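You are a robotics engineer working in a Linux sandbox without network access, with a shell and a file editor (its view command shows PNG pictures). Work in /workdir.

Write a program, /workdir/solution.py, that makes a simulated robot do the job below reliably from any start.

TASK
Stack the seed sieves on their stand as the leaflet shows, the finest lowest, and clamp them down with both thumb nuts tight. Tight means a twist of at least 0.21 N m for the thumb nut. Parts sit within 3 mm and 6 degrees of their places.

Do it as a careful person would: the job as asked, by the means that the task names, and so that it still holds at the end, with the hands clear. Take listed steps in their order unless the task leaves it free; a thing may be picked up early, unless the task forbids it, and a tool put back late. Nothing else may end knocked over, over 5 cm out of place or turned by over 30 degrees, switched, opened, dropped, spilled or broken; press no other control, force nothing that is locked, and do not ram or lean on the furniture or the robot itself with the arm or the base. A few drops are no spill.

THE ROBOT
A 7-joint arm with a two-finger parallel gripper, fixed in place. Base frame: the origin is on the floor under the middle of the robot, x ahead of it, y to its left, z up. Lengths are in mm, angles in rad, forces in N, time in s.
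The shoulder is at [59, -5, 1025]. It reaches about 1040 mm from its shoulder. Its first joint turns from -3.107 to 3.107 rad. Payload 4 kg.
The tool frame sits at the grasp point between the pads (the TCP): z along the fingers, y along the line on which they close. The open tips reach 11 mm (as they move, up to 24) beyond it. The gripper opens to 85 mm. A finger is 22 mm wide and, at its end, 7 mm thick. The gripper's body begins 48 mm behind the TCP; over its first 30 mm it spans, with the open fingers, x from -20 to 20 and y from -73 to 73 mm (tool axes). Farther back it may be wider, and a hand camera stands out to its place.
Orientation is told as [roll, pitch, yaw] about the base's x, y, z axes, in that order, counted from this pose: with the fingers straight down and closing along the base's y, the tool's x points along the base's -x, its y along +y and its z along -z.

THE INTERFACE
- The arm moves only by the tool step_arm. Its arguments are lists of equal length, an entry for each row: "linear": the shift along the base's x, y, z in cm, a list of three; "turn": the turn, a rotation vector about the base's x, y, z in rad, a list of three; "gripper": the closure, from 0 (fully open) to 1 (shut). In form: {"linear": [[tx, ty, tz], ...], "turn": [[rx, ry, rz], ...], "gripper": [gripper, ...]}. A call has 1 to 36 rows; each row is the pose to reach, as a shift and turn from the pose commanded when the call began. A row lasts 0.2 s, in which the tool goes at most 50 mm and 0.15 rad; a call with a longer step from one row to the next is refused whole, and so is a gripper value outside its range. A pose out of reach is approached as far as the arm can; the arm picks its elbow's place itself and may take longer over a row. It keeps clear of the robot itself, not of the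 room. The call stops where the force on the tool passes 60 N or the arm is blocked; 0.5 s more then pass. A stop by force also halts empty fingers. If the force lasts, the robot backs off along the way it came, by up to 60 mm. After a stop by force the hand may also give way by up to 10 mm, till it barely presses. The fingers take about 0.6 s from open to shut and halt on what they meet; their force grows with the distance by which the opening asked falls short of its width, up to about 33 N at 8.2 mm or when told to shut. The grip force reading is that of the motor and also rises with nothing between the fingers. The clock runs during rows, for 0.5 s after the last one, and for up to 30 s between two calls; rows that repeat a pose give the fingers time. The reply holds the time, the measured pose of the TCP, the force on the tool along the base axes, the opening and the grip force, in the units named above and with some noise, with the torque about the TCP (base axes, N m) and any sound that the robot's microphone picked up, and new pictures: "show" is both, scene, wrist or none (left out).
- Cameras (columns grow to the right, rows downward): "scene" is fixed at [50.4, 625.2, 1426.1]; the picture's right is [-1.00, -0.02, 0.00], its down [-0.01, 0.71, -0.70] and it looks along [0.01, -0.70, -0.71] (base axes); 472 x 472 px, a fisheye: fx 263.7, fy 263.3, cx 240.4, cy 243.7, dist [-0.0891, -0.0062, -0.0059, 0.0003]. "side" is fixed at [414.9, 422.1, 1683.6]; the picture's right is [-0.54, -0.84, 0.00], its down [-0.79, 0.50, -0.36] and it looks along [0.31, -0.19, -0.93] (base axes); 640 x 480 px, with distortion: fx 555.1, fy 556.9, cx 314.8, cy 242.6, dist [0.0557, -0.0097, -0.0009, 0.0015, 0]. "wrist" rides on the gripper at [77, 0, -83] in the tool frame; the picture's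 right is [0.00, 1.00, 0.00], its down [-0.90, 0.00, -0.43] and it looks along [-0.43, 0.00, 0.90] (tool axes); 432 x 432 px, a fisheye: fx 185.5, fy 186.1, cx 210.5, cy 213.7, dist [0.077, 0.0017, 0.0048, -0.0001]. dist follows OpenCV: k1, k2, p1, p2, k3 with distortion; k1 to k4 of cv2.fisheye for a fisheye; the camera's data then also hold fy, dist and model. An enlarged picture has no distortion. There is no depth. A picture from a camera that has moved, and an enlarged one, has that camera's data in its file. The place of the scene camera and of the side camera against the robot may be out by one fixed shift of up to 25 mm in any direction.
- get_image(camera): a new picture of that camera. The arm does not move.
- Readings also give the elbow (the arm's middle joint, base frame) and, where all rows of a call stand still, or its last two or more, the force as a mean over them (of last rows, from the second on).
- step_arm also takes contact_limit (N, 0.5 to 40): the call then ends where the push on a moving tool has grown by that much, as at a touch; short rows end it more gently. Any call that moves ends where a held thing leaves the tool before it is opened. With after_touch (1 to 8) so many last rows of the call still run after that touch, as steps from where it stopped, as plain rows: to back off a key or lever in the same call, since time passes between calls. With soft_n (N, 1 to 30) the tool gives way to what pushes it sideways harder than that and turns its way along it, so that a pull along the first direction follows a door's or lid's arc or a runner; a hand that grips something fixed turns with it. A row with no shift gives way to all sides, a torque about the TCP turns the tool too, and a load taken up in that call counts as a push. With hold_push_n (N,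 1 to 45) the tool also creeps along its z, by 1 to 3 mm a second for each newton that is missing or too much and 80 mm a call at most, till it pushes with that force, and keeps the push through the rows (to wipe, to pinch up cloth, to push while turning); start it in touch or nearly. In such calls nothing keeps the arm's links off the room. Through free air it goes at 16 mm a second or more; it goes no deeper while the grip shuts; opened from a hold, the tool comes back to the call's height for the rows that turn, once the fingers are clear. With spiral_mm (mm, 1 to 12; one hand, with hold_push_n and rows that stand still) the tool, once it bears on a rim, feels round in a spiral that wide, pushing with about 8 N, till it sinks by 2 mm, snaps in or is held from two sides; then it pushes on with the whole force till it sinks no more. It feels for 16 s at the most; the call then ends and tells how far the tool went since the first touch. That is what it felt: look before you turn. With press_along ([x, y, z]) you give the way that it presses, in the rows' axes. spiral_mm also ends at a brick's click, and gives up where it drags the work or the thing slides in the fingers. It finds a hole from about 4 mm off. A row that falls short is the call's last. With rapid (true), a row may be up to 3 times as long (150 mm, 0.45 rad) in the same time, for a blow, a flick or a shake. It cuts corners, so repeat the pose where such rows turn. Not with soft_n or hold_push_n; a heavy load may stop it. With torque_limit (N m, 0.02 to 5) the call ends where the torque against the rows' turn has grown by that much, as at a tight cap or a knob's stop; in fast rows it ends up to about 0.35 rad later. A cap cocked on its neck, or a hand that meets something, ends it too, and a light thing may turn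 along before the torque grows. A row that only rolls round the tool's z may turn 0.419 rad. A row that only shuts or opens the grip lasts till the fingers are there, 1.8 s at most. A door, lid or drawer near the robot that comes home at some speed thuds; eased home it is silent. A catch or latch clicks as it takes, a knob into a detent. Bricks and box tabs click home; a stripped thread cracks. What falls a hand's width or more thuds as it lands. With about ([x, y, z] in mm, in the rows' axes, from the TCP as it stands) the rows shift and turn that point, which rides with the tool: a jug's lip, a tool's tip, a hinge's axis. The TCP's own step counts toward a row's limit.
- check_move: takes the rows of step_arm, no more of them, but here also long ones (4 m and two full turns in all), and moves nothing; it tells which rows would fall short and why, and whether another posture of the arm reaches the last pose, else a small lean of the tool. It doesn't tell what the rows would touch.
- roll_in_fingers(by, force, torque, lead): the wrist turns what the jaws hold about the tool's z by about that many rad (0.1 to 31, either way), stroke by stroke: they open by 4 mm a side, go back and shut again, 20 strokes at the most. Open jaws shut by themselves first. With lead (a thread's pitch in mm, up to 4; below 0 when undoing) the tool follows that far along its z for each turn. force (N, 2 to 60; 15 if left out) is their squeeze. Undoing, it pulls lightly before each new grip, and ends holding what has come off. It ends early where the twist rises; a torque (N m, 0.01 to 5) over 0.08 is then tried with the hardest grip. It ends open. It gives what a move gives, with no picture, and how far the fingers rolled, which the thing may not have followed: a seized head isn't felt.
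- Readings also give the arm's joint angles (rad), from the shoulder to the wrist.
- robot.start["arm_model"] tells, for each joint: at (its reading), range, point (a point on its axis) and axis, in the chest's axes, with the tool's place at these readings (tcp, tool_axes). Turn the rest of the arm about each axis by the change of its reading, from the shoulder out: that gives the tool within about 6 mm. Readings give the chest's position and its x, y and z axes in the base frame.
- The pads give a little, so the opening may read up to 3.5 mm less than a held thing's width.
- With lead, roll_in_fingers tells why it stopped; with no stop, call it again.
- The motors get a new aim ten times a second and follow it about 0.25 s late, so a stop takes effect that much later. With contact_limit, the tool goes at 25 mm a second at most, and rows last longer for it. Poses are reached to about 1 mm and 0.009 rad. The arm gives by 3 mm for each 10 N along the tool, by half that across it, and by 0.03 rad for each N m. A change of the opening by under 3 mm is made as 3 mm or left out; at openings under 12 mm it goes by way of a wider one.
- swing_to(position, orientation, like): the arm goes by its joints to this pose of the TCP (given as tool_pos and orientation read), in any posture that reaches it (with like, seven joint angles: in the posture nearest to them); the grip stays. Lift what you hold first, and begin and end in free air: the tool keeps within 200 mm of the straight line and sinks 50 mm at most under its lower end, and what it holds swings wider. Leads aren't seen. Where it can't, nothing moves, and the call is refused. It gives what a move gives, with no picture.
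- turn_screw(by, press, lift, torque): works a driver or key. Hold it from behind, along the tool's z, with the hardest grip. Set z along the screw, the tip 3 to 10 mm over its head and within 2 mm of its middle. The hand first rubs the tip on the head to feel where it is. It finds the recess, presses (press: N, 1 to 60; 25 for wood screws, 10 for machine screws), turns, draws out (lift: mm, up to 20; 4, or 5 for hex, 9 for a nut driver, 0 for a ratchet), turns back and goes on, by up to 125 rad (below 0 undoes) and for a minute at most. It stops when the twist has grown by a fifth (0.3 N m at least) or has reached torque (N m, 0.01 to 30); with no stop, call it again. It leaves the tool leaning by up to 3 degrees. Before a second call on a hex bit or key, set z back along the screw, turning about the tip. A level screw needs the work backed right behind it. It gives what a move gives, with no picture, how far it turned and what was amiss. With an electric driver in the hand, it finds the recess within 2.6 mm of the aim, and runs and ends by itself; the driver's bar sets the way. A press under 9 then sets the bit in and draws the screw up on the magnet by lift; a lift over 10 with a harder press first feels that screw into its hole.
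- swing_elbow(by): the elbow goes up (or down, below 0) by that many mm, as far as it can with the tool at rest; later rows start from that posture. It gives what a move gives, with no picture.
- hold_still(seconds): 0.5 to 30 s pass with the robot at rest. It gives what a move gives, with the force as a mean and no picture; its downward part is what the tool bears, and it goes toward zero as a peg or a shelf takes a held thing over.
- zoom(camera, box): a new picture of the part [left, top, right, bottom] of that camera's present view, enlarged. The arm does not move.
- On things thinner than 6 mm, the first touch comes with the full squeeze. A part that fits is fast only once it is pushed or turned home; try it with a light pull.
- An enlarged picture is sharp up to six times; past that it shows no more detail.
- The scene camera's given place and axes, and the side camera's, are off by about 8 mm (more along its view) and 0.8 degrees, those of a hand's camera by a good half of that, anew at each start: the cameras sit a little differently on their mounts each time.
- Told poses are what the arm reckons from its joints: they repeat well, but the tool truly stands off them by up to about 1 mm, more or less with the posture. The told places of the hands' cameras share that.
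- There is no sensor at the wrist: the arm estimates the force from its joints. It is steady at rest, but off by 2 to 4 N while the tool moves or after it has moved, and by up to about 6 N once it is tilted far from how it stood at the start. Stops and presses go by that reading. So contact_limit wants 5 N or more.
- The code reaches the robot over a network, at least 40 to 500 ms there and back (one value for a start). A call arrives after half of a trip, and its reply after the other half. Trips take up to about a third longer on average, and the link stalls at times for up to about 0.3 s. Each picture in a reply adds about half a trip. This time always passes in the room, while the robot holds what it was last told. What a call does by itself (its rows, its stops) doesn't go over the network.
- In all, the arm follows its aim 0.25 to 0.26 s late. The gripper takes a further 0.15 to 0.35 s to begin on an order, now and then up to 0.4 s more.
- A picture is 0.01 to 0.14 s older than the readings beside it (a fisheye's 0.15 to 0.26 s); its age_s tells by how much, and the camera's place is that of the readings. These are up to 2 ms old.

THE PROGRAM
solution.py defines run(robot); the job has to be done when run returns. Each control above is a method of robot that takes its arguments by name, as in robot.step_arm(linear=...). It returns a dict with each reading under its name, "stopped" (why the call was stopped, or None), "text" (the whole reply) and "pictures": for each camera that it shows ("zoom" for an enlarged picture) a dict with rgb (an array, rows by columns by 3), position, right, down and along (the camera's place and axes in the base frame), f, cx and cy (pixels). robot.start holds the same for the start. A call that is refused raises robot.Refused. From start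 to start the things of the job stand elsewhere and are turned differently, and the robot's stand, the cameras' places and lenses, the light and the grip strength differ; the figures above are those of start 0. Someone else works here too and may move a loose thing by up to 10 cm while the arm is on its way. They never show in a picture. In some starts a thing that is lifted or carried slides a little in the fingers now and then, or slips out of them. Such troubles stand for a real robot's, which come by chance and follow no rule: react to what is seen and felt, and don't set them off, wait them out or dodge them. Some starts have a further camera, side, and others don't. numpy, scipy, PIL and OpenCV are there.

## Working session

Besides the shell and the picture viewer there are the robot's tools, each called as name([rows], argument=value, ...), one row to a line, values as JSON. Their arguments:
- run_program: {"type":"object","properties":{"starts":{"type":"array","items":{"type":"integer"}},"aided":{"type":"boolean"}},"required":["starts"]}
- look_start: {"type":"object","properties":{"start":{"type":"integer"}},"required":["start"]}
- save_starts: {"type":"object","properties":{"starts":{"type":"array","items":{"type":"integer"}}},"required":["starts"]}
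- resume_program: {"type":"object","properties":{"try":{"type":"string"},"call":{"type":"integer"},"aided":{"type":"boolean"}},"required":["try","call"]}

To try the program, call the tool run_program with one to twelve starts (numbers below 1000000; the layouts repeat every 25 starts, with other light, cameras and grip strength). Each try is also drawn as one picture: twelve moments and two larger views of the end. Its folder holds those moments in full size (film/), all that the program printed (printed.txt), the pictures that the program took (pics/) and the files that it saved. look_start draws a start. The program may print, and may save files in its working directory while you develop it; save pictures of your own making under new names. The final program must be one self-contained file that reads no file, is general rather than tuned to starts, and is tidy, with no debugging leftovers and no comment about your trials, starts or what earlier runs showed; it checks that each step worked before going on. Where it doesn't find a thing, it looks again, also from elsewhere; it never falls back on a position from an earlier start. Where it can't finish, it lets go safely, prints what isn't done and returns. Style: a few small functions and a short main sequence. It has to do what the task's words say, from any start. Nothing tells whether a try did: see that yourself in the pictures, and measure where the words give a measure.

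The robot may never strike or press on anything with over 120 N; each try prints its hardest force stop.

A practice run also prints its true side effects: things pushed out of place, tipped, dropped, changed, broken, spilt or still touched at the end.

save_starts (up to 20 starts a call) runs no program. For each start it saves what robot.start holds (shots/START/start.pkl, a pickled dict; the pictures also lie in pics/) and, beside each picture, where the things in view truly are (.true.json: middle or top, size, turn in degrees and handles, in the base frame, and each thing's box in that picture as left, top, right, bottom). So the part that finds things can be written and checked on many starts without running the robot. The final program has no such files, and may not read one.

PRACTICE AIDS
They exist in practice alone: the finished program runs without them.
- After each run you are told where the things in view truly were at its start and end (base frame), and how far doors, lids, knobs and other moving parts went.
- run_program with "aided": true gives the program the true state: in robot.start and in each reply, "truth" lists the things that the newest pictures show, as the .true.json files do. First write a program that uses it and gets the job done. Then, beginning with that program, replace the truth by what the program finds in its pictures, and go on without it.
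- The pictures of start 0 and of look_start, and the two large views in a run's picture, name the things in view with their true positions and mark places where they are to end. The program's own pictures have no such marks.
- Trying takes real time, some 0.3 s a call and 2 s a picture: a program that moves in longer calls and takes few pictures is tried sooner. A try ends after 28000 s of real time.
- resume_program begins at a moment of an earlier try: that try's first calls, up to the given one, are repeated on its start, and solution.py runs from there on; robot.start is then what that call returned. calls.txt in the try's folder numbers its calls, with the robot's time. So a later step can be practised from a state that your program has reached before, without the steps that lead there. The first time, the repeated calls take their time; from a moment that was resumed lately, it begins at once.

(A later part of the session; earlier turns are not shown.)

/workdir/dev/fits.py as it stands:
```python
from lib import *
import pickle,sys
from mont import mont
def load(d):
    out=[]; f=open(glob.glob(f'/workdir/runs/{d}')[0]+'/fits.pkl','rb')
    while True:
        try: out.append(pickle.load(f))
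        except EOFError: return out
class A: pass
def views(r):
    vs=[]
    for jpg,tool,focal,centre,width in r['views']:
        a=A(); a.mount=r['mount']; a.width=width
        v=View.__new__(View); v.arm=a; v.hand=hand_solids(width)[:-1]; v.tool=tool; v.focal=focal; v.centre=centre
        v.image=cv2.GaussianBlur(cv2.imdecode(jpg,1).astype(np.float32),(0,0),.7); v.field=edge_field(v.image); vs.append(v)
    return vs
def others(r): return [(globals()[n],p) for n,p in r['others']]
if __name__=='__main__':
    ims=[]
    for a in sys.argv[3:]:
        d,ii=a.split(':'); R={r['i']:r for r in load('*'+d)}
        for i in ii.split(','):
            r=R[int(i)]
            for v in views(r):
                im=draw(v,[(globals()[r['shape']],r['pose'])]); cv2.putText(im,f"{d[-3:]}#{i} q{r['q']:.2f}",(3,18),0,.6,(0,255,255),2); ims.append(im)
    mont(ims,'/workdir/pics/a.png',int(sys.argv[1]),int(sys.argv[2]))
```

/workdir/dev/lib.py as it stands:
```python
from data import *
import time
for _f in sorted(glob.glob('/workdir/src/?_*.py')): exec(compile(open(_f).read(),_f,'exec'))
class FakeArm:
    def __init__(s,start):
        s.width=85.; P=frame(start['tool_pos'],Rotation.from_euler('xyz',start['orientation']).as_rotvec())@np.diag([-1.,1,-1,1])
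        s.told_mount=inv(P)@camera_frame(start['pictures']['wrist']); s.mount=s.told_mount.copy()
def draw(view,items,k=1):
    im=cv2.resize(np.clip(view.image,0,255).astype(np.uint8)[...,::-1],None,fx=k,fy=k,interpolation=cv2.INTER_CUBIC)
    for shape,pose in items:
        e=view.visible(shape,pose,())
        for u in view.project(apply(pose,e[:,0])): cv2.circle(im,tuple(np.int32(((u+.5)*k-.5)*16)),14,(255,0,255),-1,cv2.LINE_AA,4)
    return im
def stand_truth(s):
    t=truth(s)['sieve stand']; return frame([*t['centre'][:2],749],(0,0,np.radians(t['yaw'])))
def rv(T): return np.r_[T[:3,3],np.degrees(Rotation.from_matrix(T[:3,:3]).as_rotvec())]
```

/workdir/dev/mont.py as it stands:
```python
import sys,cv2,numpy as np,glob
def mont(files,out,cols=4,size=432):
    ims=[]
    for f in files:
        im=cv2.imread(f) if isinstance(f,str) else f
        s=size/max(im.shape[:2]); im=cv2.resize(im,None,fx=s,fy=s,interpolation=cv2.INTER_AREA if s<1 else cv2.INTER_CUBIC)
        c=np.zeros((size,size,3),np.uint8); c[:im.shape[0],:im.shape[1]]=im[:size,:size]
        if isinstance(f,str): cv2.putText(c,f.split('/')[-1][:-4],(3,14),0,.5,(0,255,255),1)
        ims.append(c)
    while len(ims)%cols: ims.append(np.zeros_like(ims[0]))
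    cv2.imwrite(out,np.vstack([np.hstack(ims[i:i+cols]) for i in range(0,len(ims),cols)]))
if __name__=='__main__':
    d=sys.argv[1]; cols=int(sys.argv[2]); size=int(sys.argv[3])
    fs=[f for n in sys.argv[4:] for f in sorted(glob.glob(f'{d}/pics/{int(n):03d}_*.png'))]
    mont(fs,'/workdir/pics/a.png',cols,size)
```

run_program(starts=[131,137,142,147,135,149], aided=true)

```text
start 131: the program ran to its end; ended at 397 s after 279 calls; force stops 0; side effects: sieve bar is still touched; picture: runs/018_start131/film.png
truly, at the start (base frame, mm): sieve stand middle [679.0, 40.0, 842.0], turned -90.0 degrees; catch pan middle [574.0, 136.0, 764.0], turned 121.0 degrees; blue sieve middle [681.0, -179.0, 764.0], turned 90.0 degrees; green sieve middle [707.0, 303.0, 764.0], turned 85.0 degrees; yellow sieve middle [581.0, -94.0, 764.0], turned 57.0 degrees; red sieve middle [687.0, 187.0, 764.0], turned -84.0 degrees; sieve lid middle [692.0, -101.0, 761.0], turned 85.0 degrees; clamp bar middle [825.0, 74.0, 761.0], turned -92.0 degrees; thumb nut middle [839.0, 180.0, 757.0], turned 115.0 degrees; thumb nut middle [575.0, -17.0, 757.0], turned -172.0 degrees; sieve board middle [689.0, 40.0, 750.0], turned -90.0 degrees
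truly, at the end (base frame, mm): sieve stand middle [679.0, 40.0, 842.0], turned -90.0 degrees; catch pan middle [574.0, 136.0, 764.0], turned 121.0 degrees; blue sieve middle [681.0, -179.0, 764.0], turned 90.0 degrees; green sieve middle [707.0, 303.0, 764.0], turned 85.0 degrees; yellow sieve middle [581.0, -94.0, 764.0], turned 57.0 degrees; red sieve middle [687.0, 187.0, 764.0], turned -84.0 degrees; sieve lid middle [692.0, -101.0, 761.0], turned 85.0 degrees; clamp bar middle [714.0, 132.0, 1063.0], turned -168.0 degrees; thumb nut middle [839.0, 180.0, 757.0], turned 115.0 degrees; thumb nut middle [575.0, -17.0, 757.0], turned -172.0 degrees; sieve board middle [689.0, 40.0, 750.0], turned -90.0 degrees; sieve leaflet middle [1035.0, -25.0, 873.0], turned -87.0 degrees
clamp bar: the hand cannot get at it
clamp bar: there is no room to put it down
clamp bar: there is no room to put it down
clamp bar: there is no room to put it down
clamp bar: there is no room to put it down
clamp bar: there is no room to put it down
clamp bar: there is no room to put it down
clamp bar: there is no room to put it down
Stopped: the clamp bar did not get to its place

start 137: the program ran to its end; ended at 520 s after 305 calls; force stops 0; side effects: sieve bar is still touched; picture: runs/018_start137/film.png
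truly, at the start (base frame, mm): sieve stand middle [667.0, 112.0, 842.0], turned -162.0 degrees; catch pan middle [630.0, 293.0, 764.0], turned -68.0 degrees; blue sieve middle [706.0, -150.0, 764.0], turned -64.0 degrees; green sieve middle [519.0, 188.0, 761.0], turned -123.0 degrees; yellow sieve middle [606.0, -73.0, 764.0], turned -118.0 degrees; red sieve middle [771.0, 283.0, 764.0], turned 34.0 degrees; sieve lid middle [739.0, -52.0, 761.0], turned -86.0 degrees; clamp bar middle [821.0, 52.0, 762.0], turned 79.0 degrees; thumb nut middle [574.0, 368.0, 754.0], turned 57.0 degrees; thumb nut middle [607.0, -157.0, 757.0], turned -90.0 degrees
truly, at the end (base frame, mm): sieve stand middle [667.0, 112.0, 842.0], turned -162.0 degrees; catch pan middle [630.0, 293.0, 764.0], turned -68.0 degrees; blue sieve middle [706.0, -150.0, 764.0], turned -64.0 degrees; green sieve middle [519.0, 188.0, 761.0], turned -123.0 degrees; yellow sieve middle [606.0, -73.0, 764.0], turned -118.0 degrees; red sieve middle [771.0, 283.0, 764.0], turned 34.0 degrees; sieve lid middle [739.0, -52.0, 761.0], turned -86.0 degrees; clamp bar middle [714.0, 176.0, 1054.0], turned 16.0 degrees; thumb nut middle [574.0, 368.0, 754.0], turned 58.0 degrees; thumb nut middle [607.0, -157.0, 757.0], turned -90.0 degrees; sieve board middle [689.0, 90.0, 750.0], turned -90.0 degrees; sieve leaflet middle [1046.0, 42.0, 873.0], turned -96.0 degrees
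clamp bar: the fingers did not take it
clamp bar: it is not where it was
clamp bar: there is no room to put it down
clamp bar: there is no room to put it down
clamp bar: there is no room to put it down
clamp bar: stopped in row 5: the force on the tool changed by as much as was asked; the commanded pose now lies on the row's line, as far along as the tool got
clamp bar: there is no room to put it down
clamp bar: there is no room to put it down
Stopped: the clamp bar did not get to its place

start 142: the program ran to its end; ended at 451 s after 279 calls; force stops 0; side effects: sieve bar is still touched; picture: runs/018_start142/film.png
truly, at the start (base frame, mm): sieve stand middle [634.0, 139.0, 842.0], turned -89.0 degrees; catch pan middle [591.0, 336.0, 764.0], turned -3.0 degrees; blue sieve middle [667.0, -76.0, 764.0], turned 12.0 degrees; green sieve middle [497.0, 94.0, 764.0], turned 43.0 degrees; yellow sieve middle [535.0, -17.0, 764.0], turned 56.0 degrees; red sieve middle [694.0, 332.0, 764.0], turned -180.0 degrees; sieve lid middle [691.0, 10.0, 761.0], turned -80.0 degrees; clamp bar middle [833.0, 93.0, 747.0], turned -89.0 degrees; thumb nut middle [768.0, 266.0, 757.0], turned -133.0 degrees; thumb nut middle [592.0, -103.0, 757.0], turned 11.0 degrees; clear tube middle [726.0, -275.0, 806.0], turned -90.0 degrees; walnut peg middle [748.0, -335.0, 790.0], turned -90.0 degrees; clear tube middle [786.0, -275.0, 806.0], turned -90.0 degrees; clear tube middle [846.0, -275.0, 806.0], turned -90.0 degrees
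truly, at the end (base frame, mm): sieve stand middle [634.0, 139.0, 842.0], turned -89.0 degrees; catch pan middle [591.0, 336.0, 764.0], turned -3.0 degrees; blue sieve middle [667.0, -76.0, 764.0], turned 12.0 degrees; green sieve middle [497.0, 94.0, 764.0], turned 43.0 degrees; yellow sieve middle [535.0, -17.0, 764.0], turned 56.0 degrees; red sieve middle [694.0, 332.0, 764.0], turned -180.0 degrees; sieve lid middle [691.0, 10.0, 761.0], turned -80.0 degrees; clamp bar middle [576.0, 319.0, 785.0], turned -150.0 degrees; thumb nut middle [768.0, 266.0, 757.0], turned -133.0 degrees; thumb nut middle [592.0, -103.0, 757.0], turned 11.0 degrees; sieve board middle [644.0, 139.0, 750.0], turned -89.0 degrees; fleece middle [830.0, 526.0, 757.0], its own corners [[878.0, 429.0, 741.0], [927.0, 533.0, 742.0], [759.0, 577.0, 741.0], [716.0, 465.0, 741.0]], 28% lying open
clamp bar: there is no room to put it down
clamp bar: there is no room to put it down
clamp bar: stopped in row 5: the force on the tool changed by as much as was asked; the commanded pose now lies on the row's line, as far along as the tool got
clamp bar: there is no room to put it down
clamp bar: there is no room to put it down
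clamp bar: there is no room to put it down
clamp bar: there is no room to put it down
clamp bar: stopped in row 5: the force on the tool changed by as much as was asked; the commanded pose now lies on the row's line, as far along as the tool got
Stopped: the clamp bar did not get to its place

start 147: the program ran to its end; ended at 411 s after 246 calls; force stops 0; side effects: none; picture: runs/018_start147/film.png
truly, at the start (base frame, mm): sieve stand middle [729.0, -53.0, 842.0], turned 168.0 degrees; catch pan middle [600.0, 172.0, 764.0], turned -90.0 degrees; blue sieve middle [745.0, -188.0, 764.0], turned -90.0 degrees; green sieve middle [538.0, 315.0, 762.0], turned 106.0 degrees; yellow sieve middle [577.0, -107.0, 764.0], turned 159.0 degrees; red sieve middle [586.0, 10.0, 764.0], turned -149.0 degrees; sieve lid middle [655.0, -208.0, 761.0], turned 179.0 degrees; clamp bar middle [861.0, 131.0, 747.0], turned -83.0 degrees; thumb nut middle [549.0, 234.0, 757.0], turned -41.0 degrees; thumb nut middle [579.0, 90.0, 757.0], turned -137.0 degrees
truly, at the end (base frame, mm): sieve stand middle [687.0, -49.0, 842.0], turned 165.0 degrees; catch pan middle [600.0, 172.0, 764.0], turned -90.0 degrees; blue sieve middle [745.0, -188.0, 764.0], turned -90.0 degrees; green sieve middle [538.0, 316.0, 762.0], turned 106.0 degrees; yellow sieve middle [577.0, -107.0, 764.0], turned 159.0 degrees; red sieve middle [586.0, 10.0, 764.0], turned -149.0 degrees; sieve lid middle [655.0, -208.0, 761.0], turned 179.0 degrees; clamp bar middle [686.0, -48.0, 916.0], turned -14.0 degrees; thumb nut middle [549.0, 234.0, 757.0], turned -41.0 degrees; thumb nut middle [579.0, 90.0, 757.0], turned -137.0 degrees; sieve board middle [685.0, 37.0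, 750.0], turned -90.0 degrees; clear tube middle [776.0, -375.0, 806.0], turned -90.0 degrees; sieve leaflet middle [1033.0, 73.0, 873.0], turned -85.0 degrees; clear tube middle [836.0, -375.0, 806.0], turned -90.0 degrees; clear tube middle [896.0, -375.0, 806.0], turned -90.0 degrees; walnut peg middle [798.0, -435.0, 790.0], turned -90.0 degrees
clamp bar: the arm fell short
clamp bar: the arm fell short
clamp bar: the fingers did not take it
ok

start 135: the program ran to its end; ended at 361 s after 272 calls; force stops 0; side effects: sieve bar is still touched; picture: runs/018_start135/film.png
truly, at the start (base frame, mm): sieve stand middle [679.0, 140.0, 842.0], turned -90.0 degrees; catch pan middle [653.0, 309.0, 764.0], turned 121.0 degrees; blue sieve middle [746.0, -114.0, 764.0], turned 144.0 degrees; green sieve middle [542.0, 130.0, 764.0], turned 29.0 degrees; yellow sieve middle [603.0, -75.0, 764.0], turned 69.0 degrees; red sieve middle [753.0, 263.0, 764.0], turned -10.0 degrees; sieve lid middle [739.0, 15.0, 761.0], turned -159.0 degrees; clamp bar middle [824.0, 84.0, 761.0], turned -90.0 degrees; thumb nut middle [579.0, 419.0, 754.0], turned 144.0 degrees; thumb nut middle [759.0, 141.0, 757.0], turned -9.0 degrees; sieve board middle [689.0, 140.0, 750.0], turned -90.0 degrees
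truly, at the end (base frame, mm): sieve stand middle [679.0, 140.0, 842.0], turned -90.0 degrees; catch pan middle [653.0, 309.0, 764.0], turned 121.0 degrees; blue sieve middle [746.0, -114.0, 764.0], turned 144.0 degrees; green sieve middle [542.0, 130.0, 764.0], turned 29.0 degrees; yellow sieve middle [603.0, -75.0, 764.0], turned 69.0 degrees; red sieve middle [753.0, 263.0, 764.0], turned -10.0 degrees; sieve lid middle [739.0, 15.0, 761.0], turned -159.0 degrees; clamp bar middle [693.0, 219.0, 1059.0], turned -161.0 degrees; thumb nut middle [579.0, 419.0, 754.0], turned 144.0 degrees; thumb nut middle [759.0, 141.0, 757.0], turned -9.0 degrees; sieve board middle [689.0, 140.0, 750.0], turned -90.0 degrees; sieve leaflet middle [1048.0, 150.0, 873.0], turned -101.0 degrees
clamp bar: there is no room to put it down
clamp bar: there is no room to put it down
clamp bar: there is no room to put it down
clamp bar: there is no room to put it down
clamp bar: there is no room to put it down
clamp bar: there is no room to put it down
clamp bar: there is no room to put it down
clamp bar: there is no room to put it down
Stopped: the clamp bar did not get to its place

start 149: the program ran to its end; ended at 178 s after 106 calls; force stops 0; side effects: none; picture: runs/018_start149/film.png
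truly, at the start (base frame, mm): sieve stand middle [616.0, 248.0, 842.0], turned 24.0 degrees; catch pan middle [526.0, 392.0, 764.0], turned 131.0 degrees; blue sieve middle [531.0, 9.0, 764.0], turned -104.0 degrees; green sieve middle [635.0, 489.0, 764.0], turned -38.0 degrees; yellow sieve middle [554.0, 105.0, 764.0], turned -90.0 degrees; red sieve middle [684.0, 385.0, 764.0], turned -90.0 degrees; sieve lid middle [659.0, 105.0, 761.0], turned -90.0 degrees; clamp bar middle [789.0, 248.0, 755.0], turned -98.0 degrees; thumb nut middle [475.0, 508.0, 755.0], turned -6.0 degrees; thumb nut middle [607.0, 27.0, 757.0], turned 146.0 degrees
truly, at the end (base frame, mm): sieve stand middle [616.0, 248.0, 842.0], turned 24.0 degrees; catch pan middle [526.0, 392.0, 764.0], turned 131.0 degrees; blue sieve middle [531.0, 9.0, 764.0], turned -104.0 degrees; green sieve middle [635.0, 489.0, 764.0], turned -38.0 degrees; yellow sieve middle [554.0, 105.0, 764.0], turned -90.0 degrees; red sieve middle [684.0, 385.0, 764.0], turned -90.0 degrees; sieve lid middle [659.0, 105.0, 761.0], turned -90.0 degrees; clamp bar middle [615.0, 248.0, 916.0], turned -155.0 degrees; thumb nut middle [475.0, 508.0, 755.0], turned -6.0 degrees; thumb nut middle [607.0, 27.0, 757.0], turned 146.0 degrees; sieve board middle [639.0, 240.0, 750.0], turned -90.0 degrees; sieve leaflet middle [972.0, 133.0, 873.0], turned -88.0 degrees
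ok
```

```bash
cd /workdir; for s in 131 137 142; do echo "== $s"; grep -vE "RECOVER|PARK|no room" runs/018_start$s/log.txt | cut -c1-330 | sed -e 's/\.0\b//g' | head -16; done
```

```text
== 131
[ 56    54] mount [-1.6  0.   1.1 -0.1 -0.4 -0.1] stand [678.9  40.4 750.2  -0.   -0.  -90.2]
[ 56    54] survey 193s [('catch', [574, 137, 766]), ('blue ', [679, -178, 763]), ('green', [707, 303, 766]), ('yello', [579, -93, 762]), ('red s', [687, 187, 765]), ('lid', [691, -101, 761]), ('clamp', [917, 193, 754]), ('first', [839, 180, 759]), ('secon', [574, -15, 759])]
[ 56    54] ADVANCE clamp bar j [-0.3  0.9 -0.3  0.6 -0.2  1.7  0.9]
[ 62    94]   fit#1 inspect BAR q 0.60 moved [ 0.9 -4.5  4.9 23.8 -0.1  0. ] tilt 66.2 err [72.8 12.2 -7.6] true tilt 0 thumb nut
[ 62    94]   off place [-152.5  232.5 -167.8]
[ 62    94] !!! TROUBLE in pick the hand cannot get at it
[ 92   114] survey 169s [('catch', [574, 137, 766]), ('blue ', [679, -178, 762]), ('green', [707, 303, 765]), ('yello', [579, -93, 763]), ('red s', [687, 187, 764]), ('lid', [691, -100, 762]), ('clamp', [825, 74, 761]), ('first', [838, 180, 759]), ('secon', [574, -15, 758])]
[ 92   114] ADVANCE clamp bar j [ 0.3  0.7  0.2  0.8 -0.2  1.5  0.1]
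[ 98   154]   fit#2 inspect BAR q 0.82 moved [-0.   0.2  0.1  0.1  0.2 -0.3] tilt 24 err [-0.4 -0.1  0.5] true tilt 24 clamp bar
[ 98   154]   off place [ -33.9  145.7 -155.8]
[ 98   154]   hold [-20.    6.9  14.6 -30.9   0.    0. ] flat False 24 tool [823.2  54.3 778. ] 7.1 1s
[102   167]   fit#3 pick BAR q 0.94 moved [ 0.2 -0.5  0.6 -1.7 -0.3  0.3] tilt 22.3 err [0.2 0.  0.9] true tilt 24 clamp bar
[105   175]   width 24.4 force 43.4
[134   188] survey 190s [('catch', [575, 137, 766]), ('blue ', [680, -178, 762]), ('green', None), ('yello', None), ('red s', [688, 188, 765]), ('lid', [706, 305, 779]), ('first', [574, -15, 759]), ('secon', [840, 180, 759])]
[163   229] survey 184s [('catch', [575, 137, 765]), ('blue ', None), ('green', [707, 303, 766]), ('yello', [578, -97, 757]), ('red s', [688, 188, 765]), ('lid', [680, -180, 779]), ('first', [574, -15, 758]), ('secon', [838, 180, 759])]
[192   271] survey 159s [('catch', [574, 137, 765]), ('blue ', None), ('green', [707, 303, 766]), ('yello', [579, -92, 765]), ('red s', [687, 188, 765]), ('lid', [681, -180, 779]), ('first', [838, 180, 759]), ('secon', [574, -15, 758])]
== 137
[ 56    68] mount [-4.8 -0.2 -4.2 -0.3 -0.3 -0.7] stand [667.9 112.5 749.5   0.    0.   17.6]
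[ 56    68] survey 27s [('catch', [630, 294, 764]), ('blue ', [708, -149, 765]), ('green', [520, 188, 760]), ('yello', [607, -73, 764]), ('red s', [771, 284, 763]), ('lid', [740, -51, 762]), ('clamp', [822, 52, 762]), ('first', [609, -157, 758]), ('secon', [575, 368, 753])]
[ 56    68] ADVANCE clamp bar j [-0.2  0.9 -0.1  0.6 -0.4  1.7 -0.4]
[ 62    99]   fit#1 inspect BAR q 0.91 moved [ 0.2  0.  -0.3 -0.1 -0.1  0.1] tilt 39.7 err [ 1.1  0.1 -0.5] true tilt 39 clamp bar
[ 62    99]   off place [ 128.7 -104.2 -155.1]
[ 62    99]   hold [-40.    9.3  12.4 -44.7   0.    0. ] flat False 24 tool [815.2  12.7 777. ] 5 1s
[ 66   113]   fit#2 pick BAR q 0.98 moved [-0.2 -0.2 -0.4 -0.3  0.1 -0.1] tilt 39.4 err [ 1.  -0.1 -1. ] true tilt 39 clamp bar
[ 69   122] !!! TROUBLE in pick the fingers did not take it
[101   145] survey 20s [('catch', [630, 294, 763]), ('blue ', [708, -149, 765]), ('green', [520, 188, 759]), ('yello', [607, -72, 764]), ('red s', [772, 283, 763]), ('lid', [741, -51, 762]), ('clamp', [825, 52, 761]), ('first', [609, -157, 758]), ('secon', [575, 368, 753])]
[101   145] ADVANCE clamp bar j [ 0.4  0.8  0.3  0.7 -0.2  1.5  0.1]
[107   178]   fit#3 inspect BAR q 0.71 moved [  0.1   1.   -0.4 179.4  -0.3   0.1] tilt 88.2 err [1.  1.  1.3] true tilt 90 clamp bar
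[107   178]   off place [ 131.5 -104.8 -153.6]
[107   178]   hold [  0.  -26.3   1.7  84.3   0.    0. ] flat False 12 tool [822.5  52.6 788.5] 7.6 0s
[111   194]   fit#4 pick BAR q 0.89 moved [-1.8  6.  -1.5 -4.8  0.   2.7] tilt 83.4 err [ 2.4 -1.1 -4.7] true tilt 90 clamp bar
[111   194] !!! TROUBLE in pick it is not where it was
[142   216] survey 109s [('catch', [630, 294, 763]), ('blue ', [708, -149, 765]), ('green', [520, 188, 759]), ('yello', [607, -73, 764]), ('red s', [772, 284, 763]), ('lid', [741, -51, 762]), ('clamp', [825, 52, 763]), ('first', [609, -157, 758]), ('secon', [575, 368, 752])]
== 142
[ 56    53] mount [ 4.8 -1.3  0.7 -0.3  0.2 -0.4] stand [634.4 138.8 749.6   0.    0.  -89.2]
[ 56    53] survey 27s [('catch', [592, 336, 763]), ('blue ', [668, -77, 765]), ('green', [497, 94, 762]), ('yello', [536, -18, 765]), ('red s', [695, 332, 764]), ('lid', [691, 9, 762]), ('clamp', [834, 92, 747]), ('first', [769, 266, 758]), ('secon', [592, -104, 758])]
[ 56    53] ADVANCE clamp bar j [-0.1  0.8 -0.1  0.8 -0.4  1.6  0.8]
[ 62    82]   fit#1 inspect BAR q 0.84 moved [-0.9  0.2 -0.6  1.6 -0.7 -0.2] tilt 2 err [ 0.7  0.2 -0.1] true tilt 180 clamp bar
[ 62    82]   off place [  48.2  198.7 -169.8]
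[ 62    82]   hold [-20.    4.6  23.6 -12.6   0.    0. ] flat False 24 tool [828.5  73.5 770.5] 14.5 34s
[ 67   124]   fit#2 pick BAR q 1.00 moved [ 0.4  0.5 -0.4  1.6  0.2  0.1] tilt 3.6 err [ 1.3 -0.2 -0.5] true tilt 180 clamp bar
[ 71   135]   width 24.7 force 32.8
[100   148] survey 138s [('catch', [592, 335, 764]), ('blue ', [667, -77, 765]), ('green', [497, 94, 765]), ('yello', [536, -17, 763]), ('red s', [695, 331, 764]), ('lid', [691, 10, 762]), ('first', [592, -104, 758]), ('secon', [769, 265, 758])]
[129   189] survey 63s [('catch', [423, 82, 777]), ('blue ', [667, -77, 765]), ('green', [497, 94, 764]), ('yello', [536, -17, 763]), ('red s', [695, 332, 765]), ('lid', [691, 10, 762]), ('first', [592, -104, 758]), ('secon', [769, 266, 758])]
[129   189]   park [558.6 309.4 783.1] tool tilt 0 part tilt 13
[131   230]     step_arm stopped in row 5: the force on the tool changed by as much as was aske   [558.8, 309, 809.6] F [-0.2, -1.1, -0.4] w 24.4
[131   230] !!! TROUBLE in park stopped in row 5: the force on the tool changed by as much as was asked; the commanded pose now lies on the row's line, as far along as the tool got
[161   243] survey 156s [('catch', [592, 335, 765]), ('blue ', [667, -77, 765]), ('green', [497, 95, 764]), ('yello', [536, -17, 763]), ('red s', [695, 331, 765]), ('lid', [691, 10, 762]), ('first', [592, -104, 758]), ('secon', [769, 265, 758])]
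[190   284] survey 145s [('catch', [592, 334, 766]), ('blue ', [667, -77, 764]), ('green', [497, 94, 764]), ('yello', [535, -17, 763]), ('red s', [695, 331, 765]), ('lid', [691, 9, 761]), ('first', [592, -104, 757]), ('secon', [769, 265, 759])]
[219   327] survey 139s [('catch', [592, 335, 764]), ('blue ', [667, -77, 764]), ('green', [497, 95, 763]), ('yello', [536, -17, 763]), ('red s', [695, 331, 765]), ('lid', [691, 10, 762]), ('first', [592, -104, 758]), ('secon', [769, 266, 757])]
```

```bash
cd /workdir && grep -vE "RECOVER|survey|off place" runs/018_start147/log.txt | cut -c1-420
```

```text
[ 56    55] mount [ 1.6 -0.2  7.5  0.3 -0.2 -0.3] stand [728.6 -53.4 750.3   0.    0.  -11.8]
[ 56    55] ADVANCE clamp bar j [-0.4  1.1 -0.2  0.2 -0.3  1.9  0.8]
[ 62    83]   fit#1 inspect BAR q 0.81 moved [ 0.6  0.2 -0.7 -1.2 -0.4 -0.2] tilt 1.0 err [-0.8 -0.1  0.2] true tilt 0 clamp bar
[ 69   104] SHORT [744.3 -62.6 980.1] [736.9 -61.1 976.9] 6.0 [-0.007, 0.941, 0.297, 0.6, -0.237, 1.536, -0.031] clock: 103.9 tool_pos: [736.9, -61.1, 976.9] orientation: [0.0, 0.084, 2.936] ft_force: [0.4, -0.9, 1.3] torque: [0.06, 0.01, -0.07] grip_width: 34.5 grasp_force: 0.2 joint angles: [-0.007, 0.941, 0.297, 0.6, -0.237, 1.536, -0.031] elbow: [401.0, -8.2, 1271.2] joints allow a turn about the tool's z 
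[ 69   104] !!! TROUBLE in draw_stand_near the arm fell short
[100   118] ADVANCE clamp bar j [ 0.3  0.7  0.2  0.8 -0.1  1.5  0.1]
[106   148]   fit#2 inspect BAR q 0.85 moved [-0.2  0.3  0.4 -0.3 -0.4 -0.1] tilt 1.6 err [-0.8  0.8  0.9] true tilt 0 clamp bar
[113   168] SHORT [740.  -62.9 980.2] [732.2 -62.1 981.1] 1.0 [-0.042, 1.054, 0.346, 0.335, -0.305, 1.77, -0.096] clock: 168.1 tool_pos: [732.2, -62.1, 981.1] orientation: [-0.002, 0.0, 2.89] ft_force: [0.8, 0.5, 0.3] torque: [-0.02, 0.05, -0.08] grip_width: 34.5 grasp_force: 0.0 joint angles: [-0.042, 1.054, 0.346, 0.335, -0.305, 1.77, -0.096] elbow: [426.0, -20.9, 1231.0] joints allow a turn about the tool's 
[113   168] !!! TROUBLE in draw_stand_near the arm fell short
[143   182] ADVANCE clamp bar j [ 0.4  0.7  0.3  0.9 -0.2  1.4  0.1]
[149   212]   fit#3 inspect BAR q 0.81 moved [-0.2  0.3 -0.2 -0.4 -0.6 -0.1] tilt 1.6 err [-0.6  0.7  0.7] true tilt 0 clamp bar
[149   212]   hold [60.  -1.3 22.9 14.9  0.   0. ] flat False 24 tool [865.2  72.2 771.4] 16.3 11s
[155   240]   fit#4 pick BAR q 0.85 moved [0.9 0.3 0.6 3.3 0.5 0.2] tilt 4.7 err [-0.3 -0.2  1.4] true tilt 0 clamp bar
[159   250]   width 25.2 force 39.7
[159   250] PARK clamp bar j [ 0.1  1.1  0.5  0.2 -0.4  1.5 -1.5]
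[159   250]   park [783.1 192.2 781.3] tool tilt 17.0 part tilt 2.0
[163   267]     step_arm stopped in row 18: the force on the tool changed by as much as was ask   [783.9, 192.4, 778.8] F [2.0, 1.0, 0.8] w 25.2
[167   273] ADVANCE clamp bar j [ 0.1  1.1  0.2  0.2 -0.5  1.8 -0.2]
[173   283]   fit#5 inspect BAR q 0.74 moved [-1.8  6.1 -0.1  8.1 -1.3  0.2] tilt 8.2 err [-1.1  0.8  1.3] true tilt 0 clamp bar
[173   283]   hold [ 0.   0.  22.7 -0.   0.   0. ] flat True 24 tool [721.4 195.6 778.7] 8.2 1s
[177   301]   fit#6 pick BAR q 0.95 moved [ 0.2 -0.7 -0.6 -6.   1.8 -0. ] tilt 2.2 err [-0.8  0.2  0.6] true tilt 0 clamp bar
[180   309] !!! TROUBLE in pick the fingers did not take it
[211   324] ADVANCE clamp bar j [ 0.4  0.6  0.5  0.9 -0.3  1.5  0.2]
[217   364]   fit#7 inspect BAR q 0.81 moved [ 0.4  0.5 -1.2  4.3 -0.4  0. ] tilt 3.2 err [-0.5  0.   0.5] true tilt 0 clamp bar
[217   364]   hold [ 0.   0.  22.7 -0.   0.   0. ] flat True 24 tool [724.5 140.7 778.1] 3.2 0s
[221   376]   fit#8 pick BAR q 0.92 moved [ 0.3 -0.5  0.6 -3.4  0.2 -0.1] tilt 0.2 err [-0.1 -0.5  1. ] true tilt 0 clamp bar
[224   384]   width 24.4 force 40.0
[225   384]   fit#9 inspect_load BAR q 0.97 moved [-0.1  0.3 -0.  -1.4  0.8 -0.4] tilt 1.5 err [-0.3  0.3  0.2] true tilt 0 clamp bar
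[225   384]   over target [-10.7 194.2  45.8] F [1.0, 1.1, -0.3]
[229   387]   fit#10 check_stand STAND q 0.91 moved [ 0.6  0.1 -0.3 -0.1 -0.  -0.1] tilt 0.1 
[231   389]   fit#11 inspect_load BAR q 0.99 moved [ 0.4 -0.4  2.  -1.3 -1.1 -0. ] tilt 1.9 err [-0.1 -0.6  2.2] true tilt 2 clamp bar
[231   389]   over target [ 0.3  0.  33.6] F [0.1, 0.7, 0.3]
[236   398]     step_arm stopped in row 21: the force on the tool changed by as much as was ask   [685.6, -48.9, 939.3] F [0.8, -1.1, 3.6] w 24.1
[237   398]   fit#12 inspect_load BAR q 0.83 moved [ 0.1 -0.1 -0.7  0.5  0.8  0.2] tilt 0.6 err [ 1.3 -0.4  1.6] true tilt 0 clamp bar
[237   398]   over target [1.  0.3 0.5] F [0.8, -1.1, 3.6]
[240   402] ADVANCE clamp bar j [ 0.1  0.9  0.6  0.8 -0.5  1.6  0.1]
[246   411]   fit#13 inspect BAR q 0.89 moved [-2.6  0.2 -0.6 -0.1 -0.7 -0. ] tilt 0.3 err [-0.3  0.3  1.2] true tilt 0 clamp bar
[246   411] END cpu 129
```

```bash
cd /workdir/dev && python fits.py 4 380 018_start147:5,6 018_start131:1 018_start137:4 018_start137:3 018_start131:3
```

```text
(no output)
```

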